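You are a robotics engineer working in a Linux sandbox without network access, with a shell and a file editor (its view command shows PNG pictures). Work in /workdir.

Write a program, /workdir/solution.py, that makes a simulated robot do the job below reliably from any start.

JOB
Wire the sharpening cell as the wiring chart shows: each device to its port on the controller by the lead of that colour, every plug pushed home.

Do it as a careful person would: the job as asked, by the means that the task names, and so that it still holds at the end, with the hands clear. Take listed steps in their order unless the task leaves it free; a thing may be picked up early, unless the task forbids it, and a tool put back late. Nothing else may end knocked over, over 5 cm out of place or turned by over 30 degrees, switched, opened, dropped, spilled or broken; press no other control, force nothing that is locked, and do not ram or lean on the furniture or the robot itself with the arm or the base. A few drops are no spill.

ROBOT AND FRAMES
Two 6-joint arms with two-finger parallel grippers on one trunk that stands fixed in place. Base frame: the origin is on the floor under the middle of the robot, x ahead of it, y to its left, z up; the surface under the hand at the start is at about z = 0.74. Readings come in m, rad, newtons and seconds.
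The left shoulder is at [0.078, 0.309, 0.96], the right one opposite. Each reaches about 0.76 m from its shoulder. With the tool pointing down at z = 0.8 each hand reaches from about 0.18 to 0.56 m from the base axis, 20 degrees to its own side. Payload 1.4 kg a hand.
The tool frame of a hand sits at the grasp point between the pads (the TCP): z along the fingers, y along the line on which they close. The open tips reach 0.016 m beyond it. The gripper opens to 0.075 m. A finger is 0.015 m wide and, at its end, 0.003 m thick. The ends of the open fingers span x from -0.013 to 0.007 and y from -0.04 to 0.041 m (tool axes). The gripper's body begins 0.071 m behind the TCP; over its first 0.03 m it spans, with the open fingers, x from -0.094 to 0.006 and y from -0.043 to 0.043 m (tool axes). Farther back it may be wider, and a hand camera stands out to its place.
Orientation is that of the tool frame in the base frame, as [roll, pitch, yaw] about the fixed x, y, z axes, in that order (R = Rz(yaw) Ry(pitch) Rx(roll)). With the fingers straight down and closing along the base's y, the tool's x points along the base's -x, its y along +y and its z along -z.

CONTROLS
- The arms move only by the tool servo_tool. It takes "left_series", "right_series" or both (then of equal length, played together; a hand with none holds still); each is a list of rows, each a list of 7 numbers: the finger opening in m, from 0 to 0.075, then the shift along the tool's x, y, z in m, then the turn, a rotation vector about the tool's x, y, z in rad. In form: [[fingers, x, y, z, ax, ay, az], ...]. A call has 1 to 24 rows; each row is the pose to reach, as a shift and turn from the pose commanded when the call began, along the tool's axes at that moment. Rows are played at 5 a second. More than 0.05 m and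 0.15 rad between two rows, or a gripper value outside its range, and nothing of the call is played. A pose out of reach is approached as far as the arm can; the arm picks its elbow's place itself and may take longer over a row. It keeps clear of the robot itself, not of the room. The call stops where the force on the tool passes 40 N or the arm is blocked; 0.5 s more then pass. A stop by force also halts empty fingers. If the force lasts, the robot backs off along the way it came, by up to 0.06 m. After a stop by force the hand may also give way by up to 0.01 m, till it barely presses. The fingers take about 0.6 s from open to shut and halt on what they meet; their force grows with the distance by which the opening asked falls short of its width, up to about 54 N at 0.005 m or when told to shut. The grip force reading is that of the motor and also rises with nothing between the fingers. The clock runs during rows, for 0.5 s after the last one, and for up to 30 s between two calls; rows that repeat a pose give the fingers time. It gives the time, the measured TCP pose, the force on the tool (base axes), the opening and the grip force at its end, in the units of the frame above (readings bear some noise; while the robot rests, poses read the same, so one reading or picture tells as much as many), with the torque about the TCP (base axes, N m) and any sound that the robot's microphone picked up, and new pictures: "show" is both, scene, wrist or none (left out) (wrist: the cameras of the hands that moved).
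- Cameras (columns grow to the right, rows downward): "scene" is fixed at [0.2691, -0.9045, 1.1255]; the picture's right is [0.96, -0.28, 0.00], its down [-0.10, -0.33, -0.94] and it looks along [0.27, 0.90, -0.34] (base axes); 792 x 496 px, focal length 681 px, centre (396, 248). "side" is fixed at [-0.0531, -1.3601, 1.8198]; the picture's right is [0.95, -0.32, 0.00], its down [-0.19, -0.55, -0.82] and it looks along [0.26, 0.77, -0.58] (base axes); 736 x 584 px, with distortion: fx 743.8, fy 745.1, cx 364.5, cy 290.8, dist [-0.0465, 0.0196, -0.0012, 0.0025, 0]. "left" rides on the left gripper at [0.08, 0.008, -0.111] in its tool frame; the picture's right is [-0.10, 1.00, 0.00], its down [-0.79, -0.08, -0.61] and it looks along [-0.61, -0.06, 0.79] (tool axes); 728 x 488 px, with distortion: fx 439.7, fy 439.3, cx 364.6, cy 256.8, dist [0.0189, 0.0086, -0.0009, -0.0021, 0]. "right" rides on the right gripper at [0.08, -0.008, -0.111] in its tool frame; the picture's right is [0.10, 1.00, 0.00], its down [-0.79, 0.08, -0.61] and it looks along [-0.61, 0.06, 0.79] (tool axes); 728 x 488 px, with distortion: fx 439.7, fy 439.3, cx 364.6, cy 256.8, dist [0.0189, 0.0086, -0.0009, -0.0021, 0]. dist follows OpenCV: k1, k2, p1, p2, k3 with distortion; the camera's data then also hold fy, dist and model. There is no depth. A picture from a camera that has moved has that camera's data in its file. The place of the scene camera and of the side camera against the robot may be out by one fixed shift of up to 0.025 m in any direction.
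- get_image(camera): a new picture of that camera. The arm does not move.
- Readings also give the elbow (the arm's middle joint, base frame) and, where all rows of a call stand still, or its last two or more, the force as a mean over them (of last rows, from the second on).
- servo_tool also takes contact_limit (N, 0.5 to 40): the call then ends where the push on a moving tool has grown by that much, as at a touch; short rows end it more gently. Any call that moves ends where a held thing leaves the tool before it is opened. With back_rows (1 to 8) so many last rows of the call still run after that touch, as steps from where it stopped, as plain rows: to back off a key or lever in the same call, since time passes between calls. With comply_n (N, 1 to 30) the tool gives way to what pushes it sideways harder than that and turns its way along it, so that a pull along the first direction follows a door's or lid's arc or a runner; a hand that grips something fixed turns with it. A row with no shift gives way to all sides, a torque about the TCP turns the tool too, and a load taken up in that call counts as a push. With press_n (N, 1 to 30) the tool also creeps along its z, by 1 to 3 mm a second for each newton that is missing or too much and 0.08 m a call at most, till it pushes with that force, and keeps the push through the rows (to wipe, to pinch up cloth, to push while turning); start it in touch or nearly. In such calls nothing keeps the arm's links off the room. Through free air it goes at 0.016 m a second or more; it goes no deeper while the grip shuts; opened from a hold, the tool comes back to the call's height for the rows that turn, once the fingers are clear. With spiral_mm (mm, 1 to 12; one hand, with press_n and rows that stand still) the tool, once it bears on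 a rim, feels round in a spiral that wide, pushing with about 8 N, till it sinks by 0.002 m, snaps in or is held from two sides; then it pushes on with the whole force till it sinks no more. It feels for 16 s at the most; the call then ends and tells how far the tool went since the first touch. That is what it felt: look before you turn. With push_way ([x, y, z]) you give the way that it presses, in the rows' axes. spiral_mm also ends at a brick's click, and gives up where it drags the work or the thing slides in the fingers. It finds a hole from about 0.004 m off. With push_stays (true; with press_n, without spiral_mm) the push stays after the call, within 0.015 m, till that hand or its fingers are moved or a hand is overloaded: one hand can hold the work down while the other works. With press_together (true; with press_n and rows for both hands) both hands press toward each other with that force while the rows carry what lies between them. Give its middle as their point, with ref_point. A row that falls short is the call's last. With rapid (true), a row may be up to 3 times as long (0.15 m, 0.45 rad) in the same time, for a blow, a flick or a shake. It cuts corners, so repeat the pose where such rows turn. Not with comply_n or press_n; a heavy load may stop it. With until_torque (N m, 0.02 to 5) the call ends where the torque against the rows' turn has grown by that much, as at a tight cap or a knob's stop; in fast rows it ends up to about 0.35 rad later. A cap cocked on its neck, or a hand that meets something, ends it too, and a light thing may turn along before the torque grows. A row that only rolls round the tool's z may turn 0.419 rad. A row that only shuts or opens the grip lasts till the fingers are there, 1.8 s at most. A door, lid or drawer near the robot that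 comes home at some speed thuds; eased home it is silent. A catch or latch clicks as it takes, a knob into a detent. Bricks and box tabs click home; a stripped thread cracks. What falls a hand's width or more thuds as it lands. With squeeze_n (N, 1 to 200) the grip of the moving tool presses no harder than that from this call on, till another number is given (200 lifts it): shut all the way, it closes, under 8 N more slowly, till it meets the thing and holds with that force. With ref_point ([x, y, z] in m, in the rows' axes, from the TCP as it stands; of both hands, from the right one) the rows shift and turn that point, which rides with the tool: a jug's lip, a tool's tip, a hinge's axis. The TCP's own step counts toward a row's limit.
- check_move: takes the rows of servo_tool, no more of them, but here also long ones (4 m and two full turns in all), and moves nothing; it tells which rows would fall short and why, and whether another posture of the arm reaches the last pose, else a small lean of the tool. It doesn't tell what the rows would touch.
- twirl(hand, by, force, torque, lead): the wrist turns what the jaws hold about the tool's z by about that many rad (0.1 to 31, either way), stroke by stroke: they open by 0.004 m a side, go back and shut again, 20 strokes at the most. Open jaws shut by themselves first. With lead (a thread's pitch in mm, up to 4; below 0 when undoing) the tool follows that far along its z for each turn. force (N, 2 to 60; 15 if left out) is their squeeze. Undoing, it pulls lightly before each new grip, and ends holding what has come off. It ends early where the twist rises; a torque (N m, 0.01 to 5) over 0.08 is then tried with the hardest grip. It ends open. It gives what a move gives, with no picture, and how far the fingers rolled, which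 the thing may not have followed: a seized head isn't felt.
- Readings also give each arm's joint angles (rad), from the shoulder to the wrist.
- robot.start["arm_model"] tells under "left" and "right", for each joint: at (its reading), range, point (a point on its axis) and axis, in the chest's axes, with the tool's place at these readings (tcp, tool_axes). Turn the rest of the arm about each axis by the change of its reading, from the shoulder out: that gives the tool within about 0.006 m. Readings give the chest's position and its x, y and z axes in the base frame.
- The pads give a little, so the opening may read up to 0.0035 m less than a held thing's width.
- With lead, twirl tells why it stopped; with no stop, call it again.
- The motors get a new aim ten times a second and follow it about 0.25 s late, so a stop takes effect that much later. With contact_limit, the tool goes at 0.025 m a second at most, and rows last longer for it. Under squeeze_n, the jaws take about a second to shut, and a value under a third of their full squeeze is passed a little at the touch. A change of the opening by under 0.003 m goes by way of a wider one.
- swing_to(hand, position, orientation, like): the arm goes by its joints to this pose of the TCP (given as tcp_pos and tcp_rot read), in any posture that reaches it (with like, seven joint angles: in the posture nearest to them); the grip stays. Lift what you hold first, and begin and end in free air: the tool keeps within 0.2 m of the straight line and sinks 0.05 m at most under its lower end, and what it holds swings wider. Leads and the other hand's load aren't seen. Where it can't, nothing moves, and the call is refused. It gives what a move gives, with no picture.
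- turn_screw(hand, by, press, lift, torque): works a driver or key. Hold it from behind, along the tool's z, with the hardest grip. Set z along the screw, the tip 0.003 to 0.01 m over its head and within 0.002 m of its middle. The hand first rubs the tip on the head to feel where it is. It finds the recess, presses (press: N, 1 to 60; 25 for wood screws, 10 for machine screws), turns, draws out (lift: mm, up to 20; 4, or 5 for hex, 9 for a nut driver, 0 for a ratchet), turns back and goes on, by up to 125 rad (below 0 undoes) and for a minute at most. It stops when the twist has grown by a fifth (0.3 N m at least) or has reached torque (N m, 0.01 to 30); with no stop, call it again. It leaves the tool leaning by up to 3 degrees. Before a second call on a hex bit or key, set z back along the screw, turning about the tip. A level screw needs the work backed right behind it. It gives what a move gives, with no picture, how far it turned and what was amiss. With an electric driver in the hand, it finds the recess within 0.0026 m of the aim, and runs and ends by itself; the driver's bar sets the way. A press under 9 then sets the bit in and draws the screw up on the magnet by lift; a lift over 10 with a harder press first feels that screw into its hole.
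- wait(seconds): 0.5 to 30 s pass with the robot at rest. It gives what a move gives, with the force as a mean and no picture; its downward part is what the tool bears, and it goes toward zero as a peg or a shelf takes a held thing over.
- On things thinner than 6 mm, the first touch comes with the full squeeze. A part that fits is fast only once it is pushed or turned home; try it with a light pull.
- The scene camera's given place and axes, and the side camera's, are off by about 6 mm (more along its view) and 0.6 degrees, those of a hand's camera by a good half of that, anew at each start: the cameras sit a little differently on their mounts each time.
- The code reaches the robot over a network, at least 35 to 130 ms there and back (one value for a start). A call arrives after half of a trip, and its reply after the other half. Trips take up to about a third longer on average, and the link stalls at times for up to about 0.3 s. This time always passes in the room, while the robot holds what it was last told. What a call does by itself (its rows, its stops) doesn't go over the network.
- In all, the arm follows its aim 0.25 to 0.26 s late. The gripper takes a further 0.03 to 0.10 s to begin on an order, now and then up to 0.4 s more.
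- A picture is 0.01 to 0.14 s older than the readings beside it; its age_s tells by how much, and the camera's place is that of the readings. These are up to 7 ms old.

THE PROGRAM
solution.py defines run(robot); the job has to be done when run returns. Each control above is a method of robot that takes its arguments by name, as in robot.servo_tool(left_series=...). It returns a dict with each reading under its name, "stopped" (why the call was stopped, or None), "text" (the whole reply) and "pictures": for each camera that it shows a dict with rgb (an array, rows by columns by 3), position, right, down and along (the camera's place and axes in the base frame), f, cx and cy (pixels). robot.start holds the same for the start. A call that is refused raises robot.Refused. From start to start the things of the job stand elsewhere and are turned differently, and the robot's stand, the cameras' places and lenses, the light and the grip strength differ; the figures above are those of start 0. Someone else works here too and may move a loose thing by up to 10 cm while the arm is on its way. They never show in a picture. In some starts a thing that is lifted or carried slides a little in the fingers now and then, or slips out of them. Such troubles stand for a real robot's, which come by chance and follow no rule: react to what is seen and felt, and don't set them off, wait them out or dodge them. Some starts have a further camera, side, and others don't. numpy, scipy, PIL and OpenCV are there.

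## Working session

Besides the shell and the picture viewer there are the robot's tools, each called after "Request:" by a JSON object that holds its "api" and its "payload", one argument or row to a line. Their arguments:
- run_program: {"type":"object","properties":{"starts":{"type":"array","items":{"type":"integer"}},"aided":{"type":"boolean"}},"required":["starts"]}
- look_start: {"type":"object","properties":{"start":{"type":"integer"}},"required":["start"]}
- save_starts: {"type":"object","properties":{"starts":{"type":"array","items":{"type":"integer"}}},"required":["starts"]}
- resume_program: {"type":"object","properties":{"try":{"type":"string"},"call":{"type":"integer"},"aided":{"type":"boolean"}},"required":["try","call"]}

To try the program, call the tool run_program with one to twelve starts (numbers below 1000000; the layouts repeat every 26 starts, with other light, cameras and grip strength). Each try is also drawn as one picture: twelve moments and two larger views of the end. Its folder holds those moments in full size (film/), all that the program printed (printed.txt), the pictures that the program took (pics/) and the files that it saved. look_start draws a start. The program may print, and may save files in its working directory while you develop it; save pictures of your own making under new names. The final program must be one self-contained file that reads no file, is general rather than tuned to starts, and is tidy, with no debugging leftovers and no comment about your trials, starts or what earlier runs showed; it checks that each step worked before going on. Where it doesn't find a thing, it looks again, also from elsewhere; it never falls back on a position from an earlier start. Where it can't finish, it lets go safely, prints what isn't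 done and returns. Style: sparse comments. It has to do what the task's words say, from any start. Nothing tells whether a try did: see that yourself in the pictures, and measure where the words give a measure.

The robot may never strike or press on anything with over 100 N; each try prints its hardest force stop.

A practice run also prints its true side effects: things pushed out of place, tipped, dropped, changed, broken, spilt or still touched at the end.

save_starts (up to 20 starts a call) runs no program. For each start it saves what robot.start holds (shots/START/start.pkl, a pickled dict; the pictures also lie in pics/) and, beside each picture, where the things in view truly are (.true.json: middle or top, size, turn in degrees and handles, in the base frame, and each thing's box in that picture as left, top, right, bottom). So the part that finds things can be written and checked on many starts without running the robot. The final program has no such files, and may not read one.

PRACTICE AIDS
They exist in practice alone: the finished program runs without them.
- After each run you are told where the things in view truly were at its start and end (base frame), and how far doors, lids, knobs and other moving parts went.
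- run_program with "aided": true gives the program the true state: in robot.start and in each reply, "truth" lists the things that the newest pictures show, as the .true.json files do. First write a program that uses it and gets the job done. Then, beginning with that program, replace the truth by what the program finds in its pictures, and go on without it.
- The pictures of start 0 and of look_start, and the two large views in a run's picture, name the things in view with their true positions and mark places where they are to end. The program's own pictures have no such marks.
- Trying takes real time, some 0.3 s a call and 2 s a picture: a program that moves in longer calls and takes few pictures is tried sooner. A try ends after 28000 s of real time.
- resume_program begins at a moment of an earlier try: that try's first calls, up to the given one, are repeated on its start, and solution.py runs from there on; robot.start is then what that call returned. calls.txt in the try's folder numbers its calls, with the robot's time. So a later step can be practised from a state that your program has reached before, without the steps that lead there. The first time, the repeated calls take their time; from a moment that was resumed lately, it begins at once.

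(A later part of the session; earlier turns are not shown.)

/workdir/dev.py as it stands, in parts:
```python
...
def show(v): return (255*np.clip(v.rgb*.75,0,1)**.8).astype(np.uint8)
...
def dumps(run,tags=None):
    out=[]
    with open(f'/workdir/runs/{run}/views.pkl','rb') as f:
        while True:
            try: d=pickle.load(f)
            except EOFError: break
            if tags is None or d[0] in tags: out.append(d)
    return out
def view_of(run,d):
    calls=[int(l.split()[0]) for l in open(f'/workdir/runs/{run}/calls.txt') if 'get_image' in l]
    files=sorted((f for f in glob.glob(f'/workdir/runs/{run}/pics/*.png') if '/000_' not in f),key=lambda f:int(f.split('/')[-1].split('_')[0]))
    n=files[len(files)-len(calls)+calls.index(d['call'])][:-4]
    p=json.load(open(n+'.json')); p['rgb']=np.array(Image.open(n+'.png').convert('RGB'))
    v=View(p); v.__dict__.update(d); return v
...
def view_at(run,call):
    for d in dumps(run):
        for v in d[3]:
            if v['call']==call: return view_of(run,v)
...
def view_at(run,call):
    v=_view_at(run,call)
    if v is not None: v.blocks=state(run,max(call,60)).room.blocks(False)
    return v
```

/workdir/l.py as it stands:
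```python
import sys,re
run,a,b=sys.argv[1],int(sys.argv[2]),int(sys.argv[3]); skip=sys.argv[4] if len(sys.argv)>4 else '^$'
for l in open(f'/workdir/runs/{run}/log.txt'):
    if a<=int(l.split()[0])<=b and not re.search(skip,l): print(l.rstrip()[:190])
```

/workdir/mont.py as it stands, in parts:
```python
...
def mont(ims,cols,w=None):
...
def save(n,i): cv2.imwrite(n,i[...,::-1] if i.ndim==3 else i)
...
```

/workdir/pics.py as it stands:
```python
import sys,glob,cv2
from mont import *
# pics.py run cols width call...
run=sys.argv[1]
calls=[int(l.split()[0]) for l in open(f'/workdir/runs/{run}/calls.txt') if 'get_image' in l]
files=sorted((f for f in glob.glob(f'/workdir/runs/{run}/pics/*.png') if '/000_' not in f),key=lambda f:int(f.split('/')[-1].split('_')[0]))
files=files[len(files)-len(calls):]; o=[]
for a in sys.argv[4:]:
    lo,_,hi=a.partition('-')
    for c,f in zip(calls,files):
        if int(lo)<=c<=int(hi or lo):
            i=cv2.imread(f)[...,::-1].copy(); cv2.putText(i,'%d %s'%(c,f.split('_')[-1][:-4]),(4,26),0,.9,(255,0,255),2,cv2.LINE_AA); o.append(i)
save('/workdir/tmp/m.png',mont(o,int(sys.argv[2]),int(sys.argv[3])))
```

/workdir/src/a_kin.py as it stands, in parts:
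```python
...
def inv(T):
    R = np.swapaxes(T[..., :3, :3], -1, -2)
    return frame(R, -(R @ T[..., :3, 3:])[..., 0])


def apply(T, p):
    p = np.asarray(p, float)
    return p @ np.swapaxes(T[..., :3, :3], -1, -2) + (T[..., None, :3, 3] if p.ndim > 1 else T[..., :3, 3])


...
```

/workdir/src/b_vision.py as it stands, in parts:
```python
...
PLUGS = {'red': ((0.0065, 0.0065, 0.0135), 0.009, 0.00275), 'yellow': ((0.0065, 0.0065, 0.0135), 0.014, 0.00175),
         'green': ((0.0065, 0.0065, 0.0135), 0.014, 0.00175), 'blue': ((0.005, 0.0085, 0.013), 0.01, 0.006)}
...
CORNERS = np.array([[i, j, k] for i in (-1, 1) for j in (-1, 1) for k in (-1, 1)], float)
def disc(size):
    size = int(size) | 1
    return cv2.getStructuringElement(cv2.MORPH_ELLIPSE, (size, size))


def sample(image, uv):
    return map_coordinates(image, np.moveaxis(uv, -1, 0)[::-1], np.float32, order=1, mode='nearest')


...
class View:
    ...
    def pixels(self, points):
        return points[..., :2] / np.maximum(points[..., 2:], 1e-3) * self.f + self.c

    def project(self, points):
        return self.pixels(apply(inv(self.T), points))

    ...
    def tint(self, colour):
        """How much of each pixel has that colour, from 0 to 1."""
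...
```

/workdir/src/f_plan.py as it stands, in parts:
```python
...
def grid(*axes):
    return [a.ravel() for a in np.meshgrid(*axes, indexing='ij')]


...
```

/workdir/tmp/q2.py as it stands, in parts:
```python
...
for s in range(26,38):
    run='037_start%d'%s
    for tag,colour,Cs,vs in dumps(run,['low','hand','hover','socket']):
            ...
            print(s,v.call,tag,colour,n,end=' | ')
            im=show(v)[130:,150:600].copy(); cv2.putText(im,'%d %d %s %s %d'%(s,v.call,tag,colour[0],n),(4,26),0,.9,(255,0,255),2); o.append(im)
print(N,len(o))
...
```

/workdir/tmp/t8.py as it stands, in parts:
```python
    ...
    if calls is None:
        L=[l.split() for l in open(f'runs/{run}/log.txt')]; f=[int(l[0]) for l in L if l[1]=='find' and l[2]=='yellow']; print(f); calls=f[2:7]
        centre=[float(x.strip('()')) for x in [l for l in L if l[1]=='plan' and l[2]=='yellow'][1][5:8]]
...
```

View /workdir/tmp/m.png

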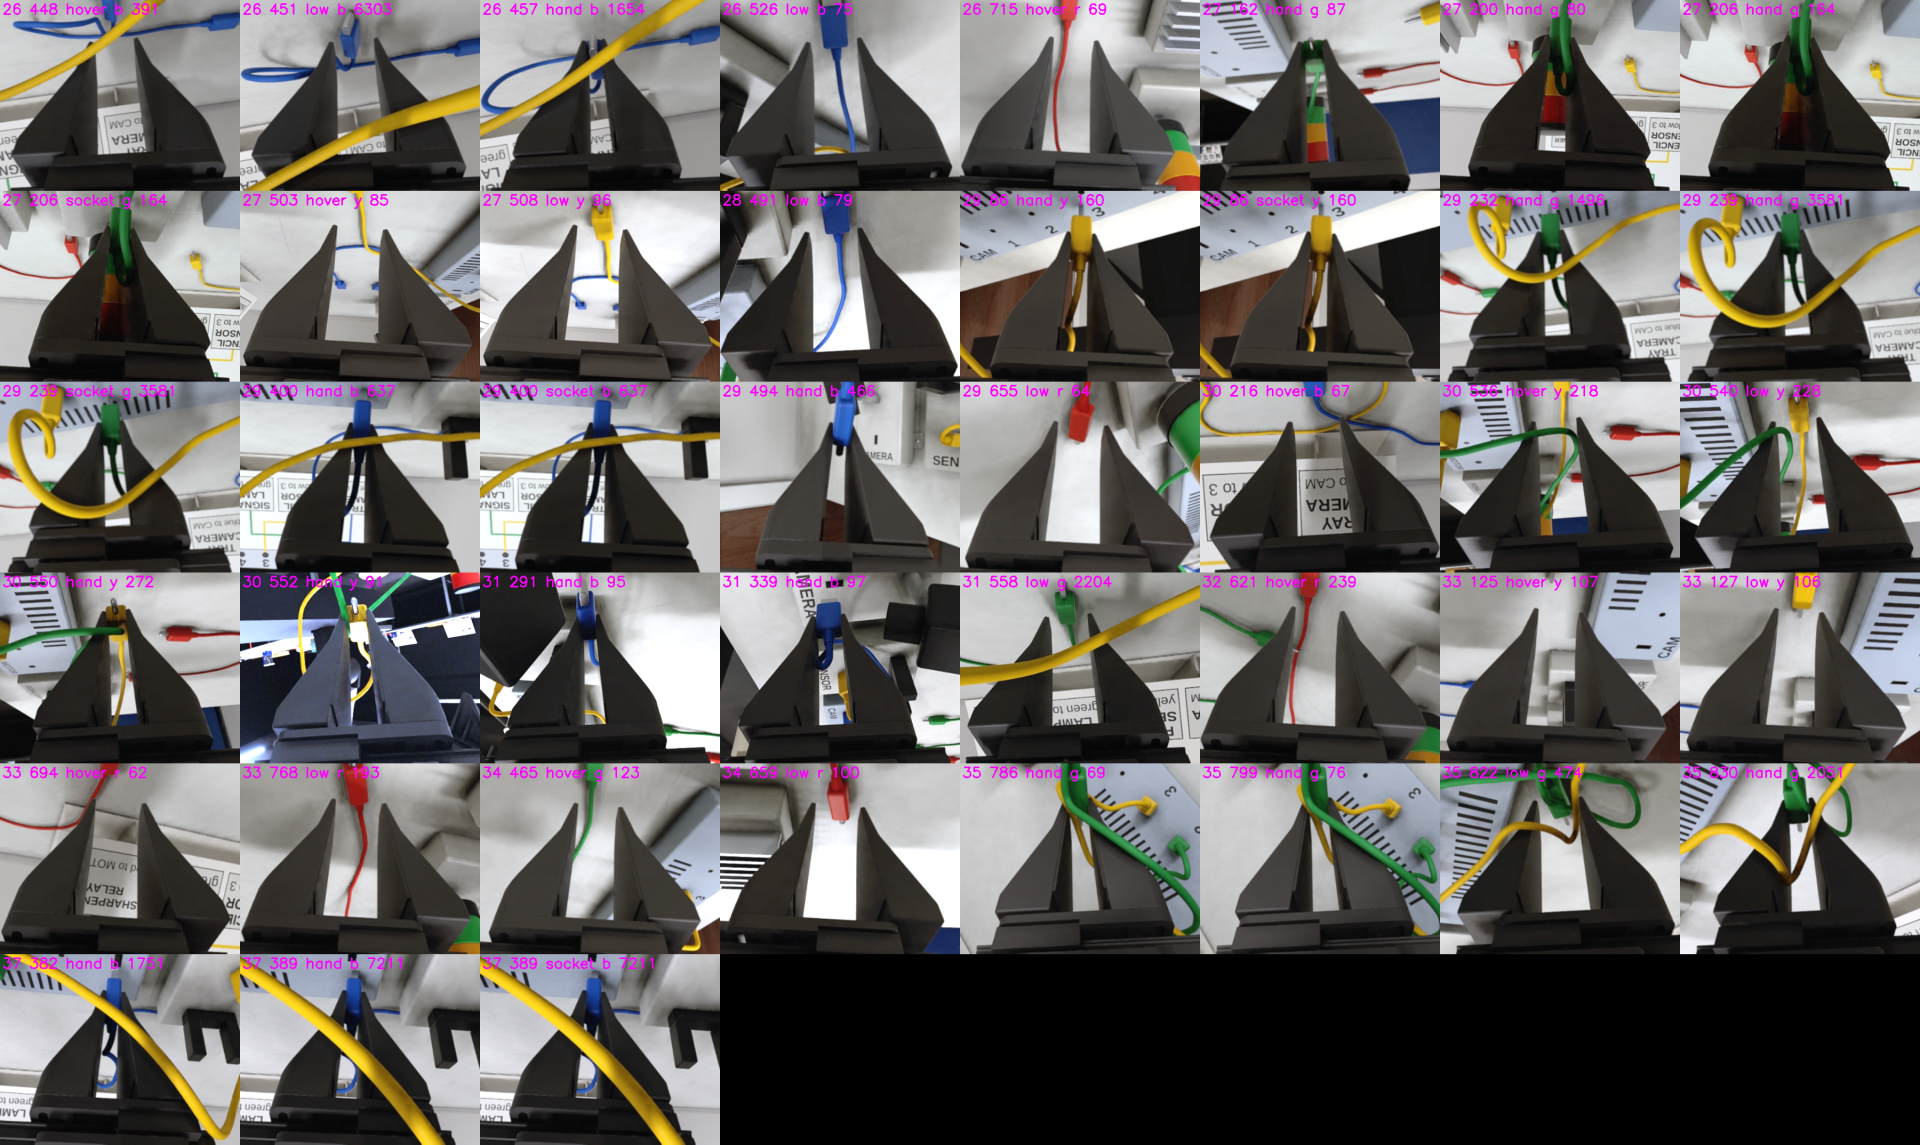

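```bash
cd /workdir && python3 l.py 037_start35 735 850 'option|  fit|label' | cut -c1-150; python3 pics.py 037_start35 4 1800 738-830
```

```text
 736 find green 0 left [] 1 TRUE [0.499, 0.024, 0.752] t65 y52.0 z[0.734, 0.769] [0.405, -0.009, 0.782] t1 y99.0 z[0.756, 0.808]
 739 find green 1 left ['(0.491 0.028 0.755)'] 0 TRUE [0.499, 0.024, 0.752] t65 y52.0 z[0.734, 0.769] [0.405, -0.009, 0.782] t1 y99.0 z[0.756, 0.808]
 739 plan green lamp 11.80 (0.491 0.028 0.755) (0.734 0.489 -0.471) left front
 739 aim 3.84 [phi -80.0 psi 15 s 10.6 off -1.4 y 3.1] skew -13.00 tilt -15.14 q2 1.26
 742   again 0.76 (0.491 0.024 0.758) (0.731 0.468 -0.496) (-0.849 -0.181)
 742 aim 3.94 [phi -75.0 psi 15 s 10.7 off -1.2 y 3.0] skew -13.00 tilt -15.85 q2 1.31
 746 low (0.446 0.781 1.000) 0.79 0 TRUE (-5.9 1.8 3.4) tilt 65 yaw 52.0
 753 touch (-2.0 1.3 1.3) load (0.0 0.0 0.0 -23.1 3.6 0.0)
 754 shut left [phi -75.1 psi 14 s 9.3 off -2.7 y 1.0] 0.012 None
 756 in hand left [phi -75.1 psi 0 s 9.5 off -2.8 y -0.0] -> [phi -78.9 psi -0 s 11.4 off -3.3 y -0.4] 0.92 0.0119 TRUE (-4.6 1.1 3.5) tilt 64 yaw 87.
 756 meet left 2.57 (0.403 -0.043 0.975) (0.877 -0.471 0.095) [phi 30.0 psi 90 s -5.5 off 0.0 y 0.0] q2 1.23 2.08
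 758    ! servo_tool stopped in row 4 (left hand): the arm was blocked; the commanded pose is now the measured one {}
 760 RETAKE the left arm was stopped on its way
 761 in hand left [phi -78.9 psi -0 s 11.4 off -3.3 y -0.4] -> [phi -78.9 psi -0 s 11.5 off -3.4 y -0.3] 0.92 0.0119 TRUE (-3.5 3.7 3.4) tilt 84 yaw 6
 761 meet left 2.96 (0.382 -0.061 0.937) (0.105 0.563 -0.819) [phi 30.0 psi -90 s -5.5 off 0.0 y 0.0] q2 1.23 2.10
 763 in hand left [phi -78.9 psi -0 s 11.5 off -3.4 y -0.3] -> [phi -78.9 psi -0 s 11.5 off -3.6 y -0.0] 0.92 0.0116 TRUE (-1.8 0.0 5.2) tilt 46 yaw 5
 766 take (-0.3 -4.8 -2.6) 3.73 0.66 0 TRUE (-2.0 2.9 0.3) tilt 45 yaw 56.0
 773 take (-1.0 -0.3 -1.2) 0.33 0.67 0 TRUE (-3.1 2.5 2.0) tilt 45 yaw 56.0
 778 at (-1.4 0.5 1.9) giver moved 1.82 load (0.0 0.0 0.0 5.0 0.0 0.0)
 779 squeeze 10 2.40
 780 RETAKE the fingers caught more than the green plug
 784 in hand left [phi -78.9 psi -0 s 11.5 off -3.6 y -0.0] -> [phi -78.9 psi 0 s 11.0 off -2.4 y -1.3] 0.70 0.0116 TRUE (-0.1 1.0 5.7) tilt 45 yaw 57
 784 meet left 4.47 (0.429 -0.134 0.935) (0.723 0.179 -0.667) [phi 30.0 psi 0 s -5.5 off 0.0 y 0.0] q2 1.31 2.63
 786 in hand: slid? 0.58 [phi -79.0 psi -0 s 11.8 off -2.6 y -0.8]
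 786 in hand: blurred 0.62 [phi -80.2 psi -0 s 13.8 off 1.0 y -0.8]
 786 in hand left [phi -78.9 psi 0 s 11.0 off -2.4 y -1.3] -> [phi -79.0 psi -0 s 11.8 off -2.6 y -0.8] 0.50 0.0117 TRUE (-5.8 -0.8 6.6) tilt 50 yaw 7
 789 take (3.4 1.0 5.2) 4.73 0.47 0.06061 TRUE (-3.3 2.3 1.8) tilt 50 yaw 76.0
 791 take (1.4 0.3 -0.7) 0.98 0.48 0.07353 TRUE (-3.7 1.4 1.6) tilt 50 yaw 76.0
 792 at (0.146 0.380 0.406) giver moved 0.29 load (0.000 0.000 0.000 0.000 0.000 0.000)
 793 squeeze 10 2.60
 794 RETAKE the fingers caught more than the green plug
 799 in hand: slid? 0.59 [phi -79.0 psi -0 s 12.0 off -2.3 y -0.7]
 799 in hand left [phi -79.0 psi -0 s 11.8 off -2.6 y -0.8] -> [phi -80.4 psi -0 s 15.1 off 2.8 y -0.5] 0.67 0.0117 TRUE (-6.2 1.0 12.6) tilt 50 yaw 7
 799 SETBACK green the hands cannot pass the green plug
 799 lay down (0.541 0.022 0.768) 1.34
 811 find green 0 left [] 1 TRUE [0.48, 0.034, 0.747] t90 y-29.0 z[0.74, 0.753] [0.405, -0.009, 0.782] t0 y100.0 z[0.757, 0.808]
 813 find green 1 left ['(0.470 0.043 0.758)'] 0 TRUE [0.48, 0.034, 0.747] t90 y-29.0 z[0.74, 0.753] [0.405, -0.009, 0.782] t0 y100.0 z[0.757, 0.808]
 813 plan green lamp 12.53 (0.470 0.043 0.758) (0.420 -0.888 -0.187) left front
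 813 aim 4.47 [phi -75.0 psi -0 s 11.5 off 0.0 y 2.6] skew -13.00 tilt 2.41 q2 0.91
 816   again 0.73 (0.475 0.041 0.750) (0.432 -0.902 0.011) (0.018 1.000)
 816 aim 2.80 [phi -80.0 psi 90 s 11.5 off -0.1 y 0.0] skew -6.434e-16 tilt 0 q2 1.06
 822 low (2.5 -10.2 1.0) 0.47 0.09091 TRUE (-5.0 7.3 1.5) tilt 90 yaw 32.0
 827 touch (-1.6 -1.3 0.7) load (0.0 0.0 0.0 0.0 6.7 0.0)
 828 shut left [phi -79.7 psi 90 s 11.4 off -0.7 y 2.0] 0.0132 None
 830 in hand: slid? 0.63 [phi -77.7 psi 95 s 7.5 off 0.0 y -0.9]
 830 in hand left [phi -79.7 psi 100 s 11.4 off -0.7 y 0.0] -> [phi -52.2 psi 95 s 10.5 off -4.8 y -0.7] 0.75 0.013 TRUE (-7.3 8.9 2.0) tilt 90 yaw -1
 830 meet left 6.08 (0.457 -0.133 0.934) (0.798 -0.529 -0.289) [phi 40.0 psi 90 s -5.5 off -0.0 y 0.0] q2 1.46 2.57
 833 in hand left [phi -52.2 psi 95 s 10.5 off -4.8 y -0.7] -> [phi -52.1 psi 100 s 10.5 off -5.1 y -0.9] 0.79 0.0133 TRUE (-8.9 5.7 1.5) tilt 79 yaw 
 837 take (1.1 -3.4 -0.9) 4.73 0.50 0.06612 TRUE (-8.5 3.4 1.2) tilt 79 yaw 81.0
 839 take (2.0 0.7 -1.7) 9.95 0.43 0.02479 TRUE (-9.9 1.9 -0.3) tilt 79 yaw 81.0
 840 at (-0.380 0.062 0.190) giver moved 0.16 load (0.000 0.000 0.000 0.000 0.000 0.000)
 841 squeeze 10 0.70
 842 squeeze 200 -0.60
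 848 in hand: slid? 0.59 [phi 39.5 psi 90 s -7.9 off 3.0 y -0.3]
 848 in hand right [phi 39.8 psi 90 s -5.4 off 0.4 y 0.0] -> [phi 17.0 psi 90 s -9.2 off -1.4 y -0.3] 0.76 0.012 TRUE (-4.9 2.1 1.7) tilt 78 yaw 80.0
 848 meet right 1.82 (0.444 -0.092 0.962) (0.815 0.247 -0.525) [phi -90.0 psi 180 s 11.5 off -0.0 y 0.0] q2 2.48 1.78
 850 in hand right [phi 17.0 psi 90 s -9.2 off -1.4 y -0.3] -> [phi 17.0 psi 90 s -9.2 off -1.3 y 0.0] 0.92 0.012 TRUE (-6.3 1.6 0.1) tilt 56 yaw -14.
```

View /workdir/tmp/m.png

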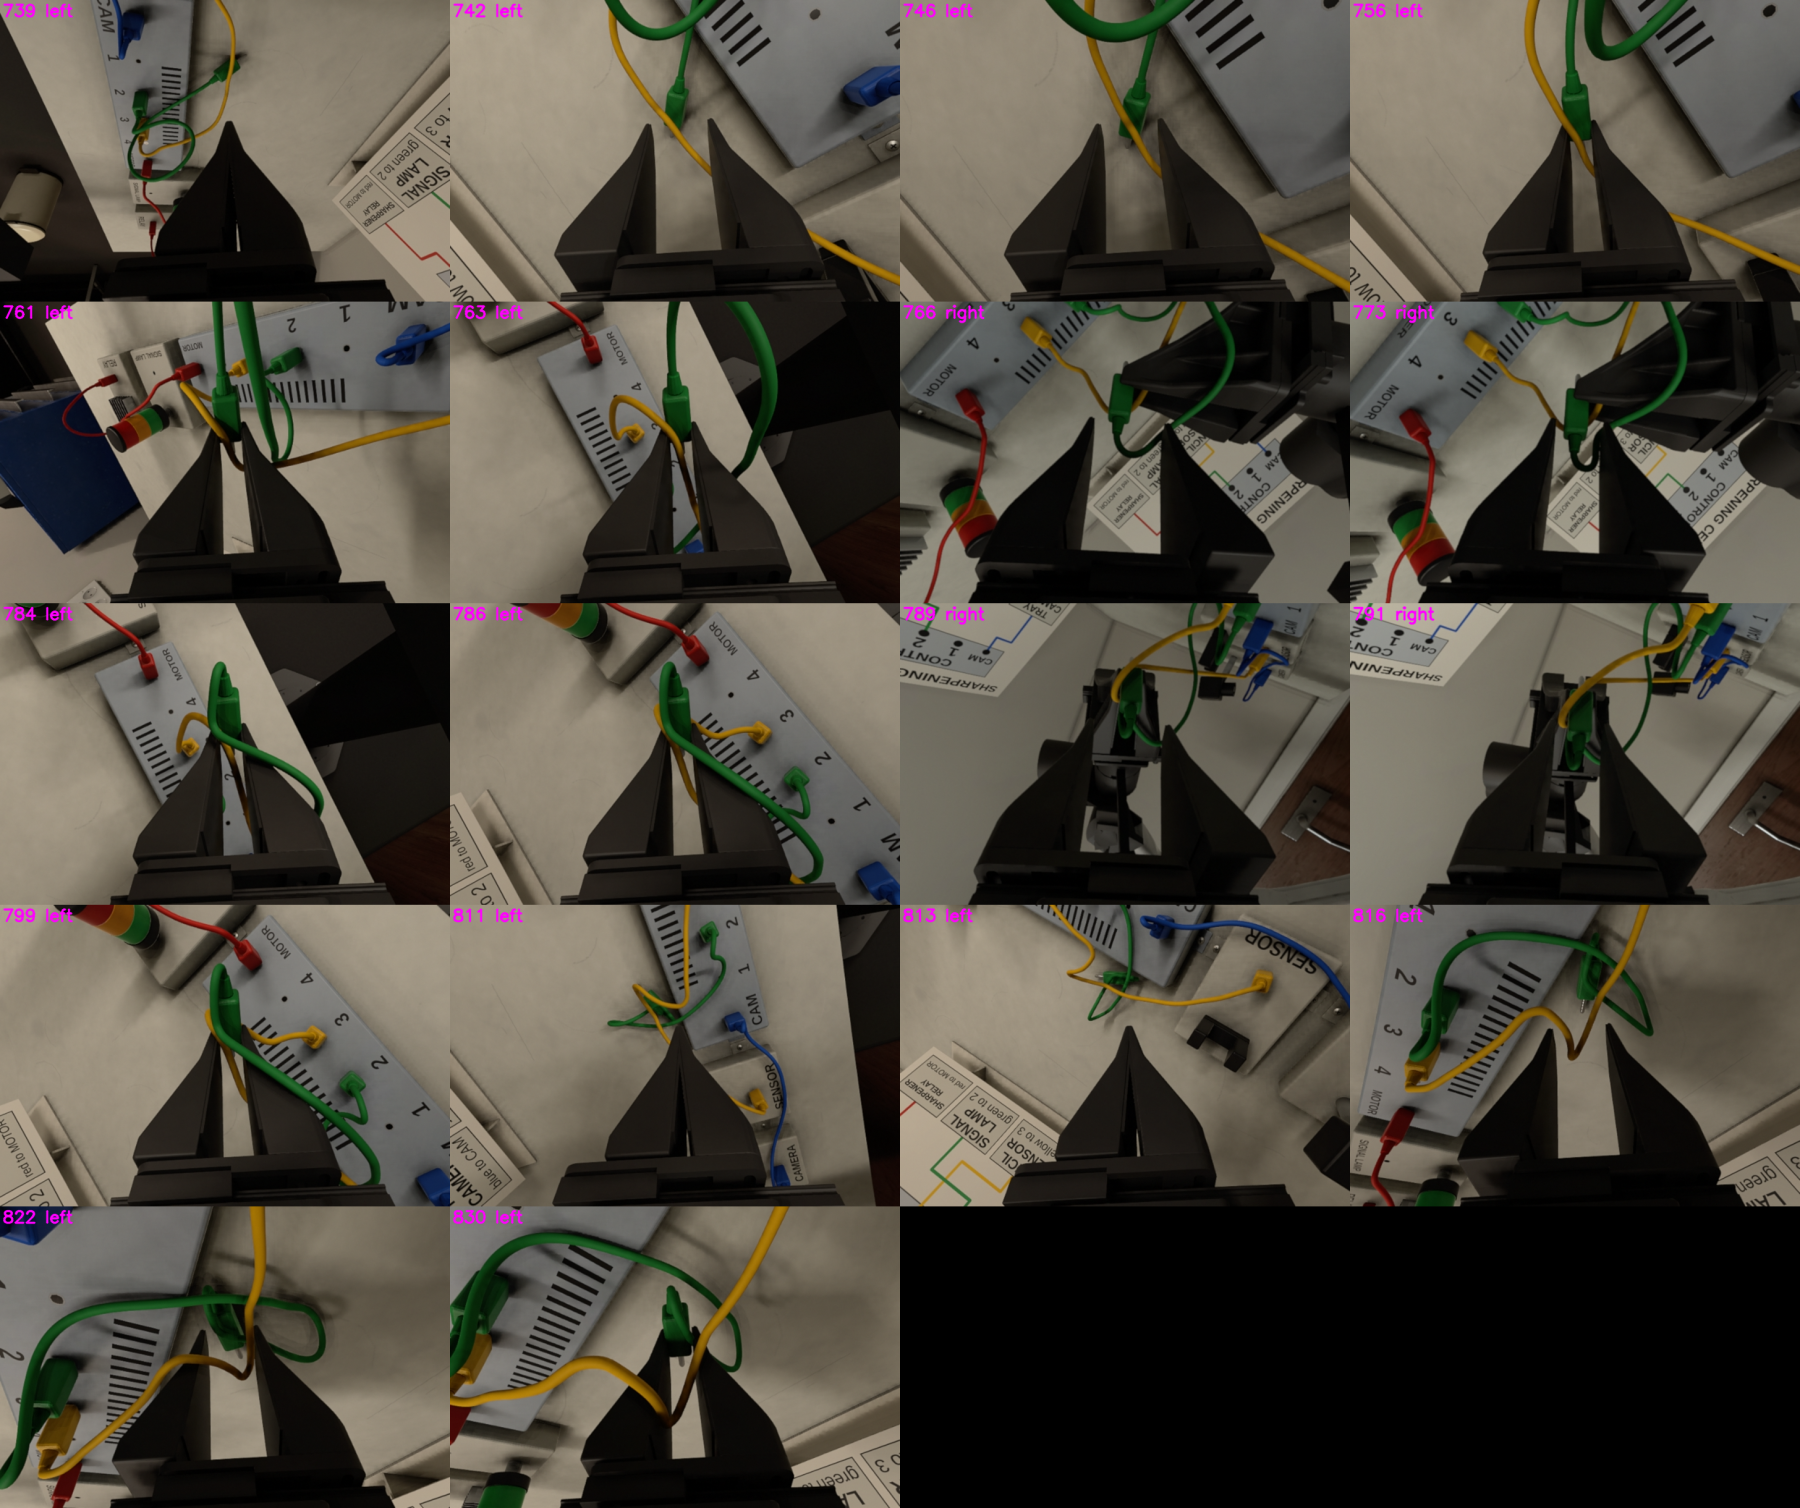

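```bash
cd /workdir && cat > tmp/q3.py <<'E'
from dev import *
def strays(view,colour):
    x,y,z=grid((0.006,),(-1,1),(0.018,-0.02))
    jaw=np.c_[x,y*(0.0075+0.25*(0.016-z)),z]
    corners=np.vstack([apply(inv(view.mount),jaw),apply(view.fitted,CORNERS*PLUGS[colour][0])])
    region=cv2.fillConvexPoly(np.zeros(view.sat.shape,np.uint8),cv2.convexHull(np.round(view.pixels(corners)).astype(np.int32)),1)
    r={}
    for other in PLUGS:
        if other!=colour:
            m=cv2.morphologyEx((view.tint(other)>.5).astype(np.uint8),cv2.MORPH_OPEN,disc(7))
            r[other]=int((m&region).sum())
    return r,region
o=[];n=0
for s in range(26,38):
    run='037_start%d'%s; last=None
    for tag,colour,Cs,vs in dumps(run,['low','hand','socket','take']):
        first=last=='low'; last=tag
        if tag!='hand' or not first and vs[0]['tool'][2,3]<.87: continue
        v=view_of(run,vs[0]); r,reg=strays(v,colour); c=max(r,key=r.get); n+=first
        if r[c]>25:
            print(s,v.call,'FIRST' if first else 'high',colour[0],c[0],r[c],end=' | ')
            im=show(v).copy(); cv2.drawContours(im,cv2.findContours(reg,0,1)[0],-1,(255,0,255),1); im=im[110:370,240:500].copy()
            cv2.putText(im,'%d %d %s %s %d'%(s,v.call,'F' if first else 'h',c[0],r[c]),(4,22),0,.7,(255,0,255),2); o.append(im)
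print(n,len(o))
save('tmp/m.png',mont(o[:40],8,1760))
# height of yellow cable over the green plug
vs=[view_at('037_start35',c) for c in (736,739,742,746)]
st=np.arange(-.02,.021,.002); p=np.c_[tuple(grid(.497+st,.028+st,np.arange(.742,.86,.002)))]
ok=np.ones(len(p),bool)
for v in vs: ok&=sample(cv2.dilate(v.tint('yellow'),disc(7)),v.project(p))>.5
print(ok.sum(),np.percentile(p[ok,2],[5,50,95]))
E
PYTHONPATH=$PYTHONPATH:. python3 tmp/q3.py
```

```text
26 75 high g b 776 | 26 131 high g y 194 | 26 148 high g r 97 | 26 218 high y b 246 | 26 298 high y b 101 | 26 457 FIRST b y 2236 | 26 668 high r b 1288 | 27 55 high g b 40 | 27 266 high r y 75 | 27 282 high r b 38 | 27 433 FIRST y b 30 | 27 670 high b y 126 | 28 228 high g b 232 | 28 294 high g b 4456 | 29 59 high y b 385 | 29 480 high b g 33 | 29 534 high b y 95 | 29 601 high r b 273 | 30 79 high g b 511 | 30 467 high y b 599 | 30 550 FIRST y g 754 | 30 552 high y g 271 | 30 731 high r b 1589 | 30 804 high r b 159 | 30 983 FIRST g r 44 | 30 985 high g b 87 | 31 53 high y r 84 | 31 488 high r b 845 | 31 568 high g b 308 | 31 660 high g r 36 | 32 51 high y b 57 | 32 449 high b y 373 | 32 472 high b y 203 | 32 582 high r b 736 | 32 880 high g r 36 | 32 985 FIRST b y 231 | 33 50 FIRST y g 30 | 33 73 high y b 1286 | 34 150 FIRST b y 272 | 34 153 high b g 49 | 34 420 high g b 580 | 34 496 high g b 126 | 35 423 high r b 1098 | 35 514 high r b 2069 | 35 756 FIRST g y 1266 | 35 761 high g y 764 | 35 763 high g y 1012 | 35 784 high g y 507 | 35 786 high g y 885 | 35 799 high g y 863 | 35 830 FIRST g y 857 | 35 833 high g b 344 | 35 868 high g b 653 | 35 884 high g y 130 | 36 60 high y b 141 | 36 212 high g b 277 | 36 324 high g b 2077 | 36 720 high r b 188 | 36 811 FIRST r b 32 | 36 813 high r b 100 | 37 73 high y b 789 | 37 133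 FIRST y g 536 | 37 224 high g b 741 | 37 288 high g b 39 | 37 490 high b g 82 | 37 705 high r b 755 | 37 709 high r y 186 | 108 67
392 [0.754 0.774 0.796]
```

View /workdir/tmp/m.png

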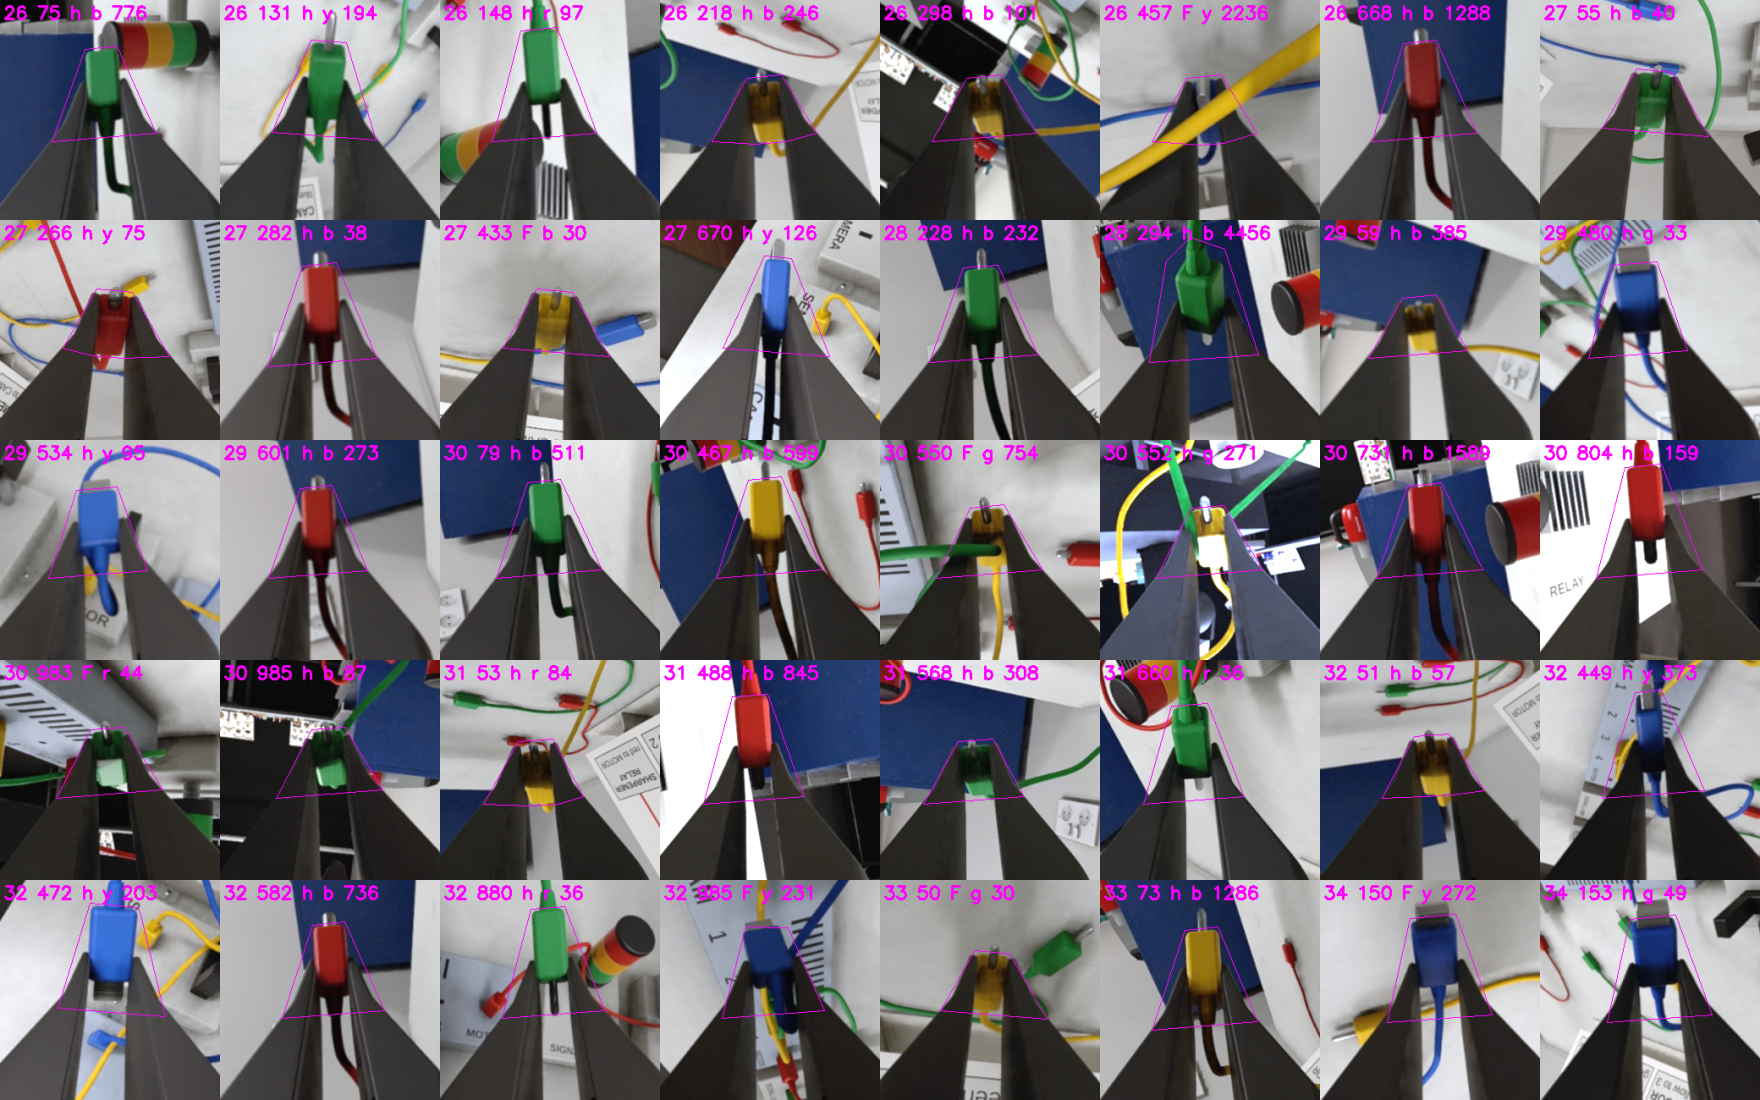

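```bash
cd /workdir && cat > tmp/q3.py <<'E'
from dev import *
def strays(view,colour,cols):
    x,y,z=grid((0.006,),(-1,1),(0.018,-0.02))
    jaw=np.c_[x,y*(0.0075+0.25*(0.016-z)),z]
    corners=np.vstack([apply(inv(view.mount),jaw),apply(view.fitted,CORNERS*PLUGS[colour][0])])
    region=cv2.fillConvexPoly(np.zeros(view.sat.shape,np.uint8),cv2.convexHull(np.round(view.pixels(corners)).astype(np.int32)),1)
    r={'none':0}
    for other in cols-{colour}:
        m=(view.tint(other)>.5).astype(np.uint8)
        m=cv2.morphologyEx(m,cv2.MORPH_OPEN,disc(7))>cv2.dilate(cv2.morphologyEx(m,cv2.MORPH_OPEN,disc(19)),disc(31))
        r[other]=int((m&region).sum())
    return r,region
o=[];n=0
for s in range(26,38):
    run='037_start%d'%s; last=None
    done=[(int(l.split()[0]),l.split()[2]) for l in open(f'runs/{run}/log.txt') if ' DONE ' in l]
    for tag,colour,Cs,vs in dumps(run,['low','hand','socket','take']):
        first=last=='low'; last=tag
        if tag!='hand' or not first and vs[0]['tool'][2,3]<.87: continue
        cols={c for t,c in done if t<vs[0]['call']}
        if not cols-{colour}: continue
        v=view_of(run,vs[0]); r,reg=strays(v,colour,cols); c=max(r,key=r.get); n+=1
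        if r[c]>60:
            im=show(v).copy(); im=im[110:370,240:500].copy()
            cv2.putText(im,'%d %d %s %s %d'%(s,v.call,'F' if first else 'h',c[0],r[c]),(4,22),0,.7,(255,0,255),2); o.append(im)
print(n,len(o))
save('tmp/m.png',mont(o[:32],8,1600))
E
PYTHONPATH=$PYTHONPATH:. python3 tmp/q3.py; cat build.py; ls src; cat runs/037_start30/printed.txt | tail -3; ls runs/037_start30/s*.pkl | xargs -n1 basename | tr '\n' ' '
```

```text
320 19
import sys,glob,re
final='--final' in sys.argv
files=[a for a in sys.argv[1:] if a[0]!='-']
files=sorted(glob.glob('/workdir/src/[a-w]_*.py'))+([] if final else ['/workdir/src/x_dev.py'])+files
s='\n\n'.join(open(f).read().rstrip('\n')+'\n' for f in files)
if final: s=''.join(l for l in s.splitlines(True) if not l.rstrip().endswith('#D'))
open('/workdir/solution.py','w').write(s)
a_kin.py
b_vision.py
c_calib.py
d_room.py
e_arm.py
f_plan.py
g_find.py
h_hands.py
i_job.py
x_dev.py
plugged: ['2', '3', 'CAM', 'MOTOR', 'camera', 'lamp', 'relay', 'sensor']
s0039.pkl s0055.pkl s0115.pkl s0136.pkl s0208.pkl s0225.pkl s0312.pkl s0336.pkl s0425.pkl s0445.pkl s0509.pkl s0527.pkl s0550.pkl s0597.pkl s0637.pkl s0696.pkl s0711.pkl s0767.pkl s0785.pkl s0868.pkl s0902.pkl s0939.pkl s0983.pkl 
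```

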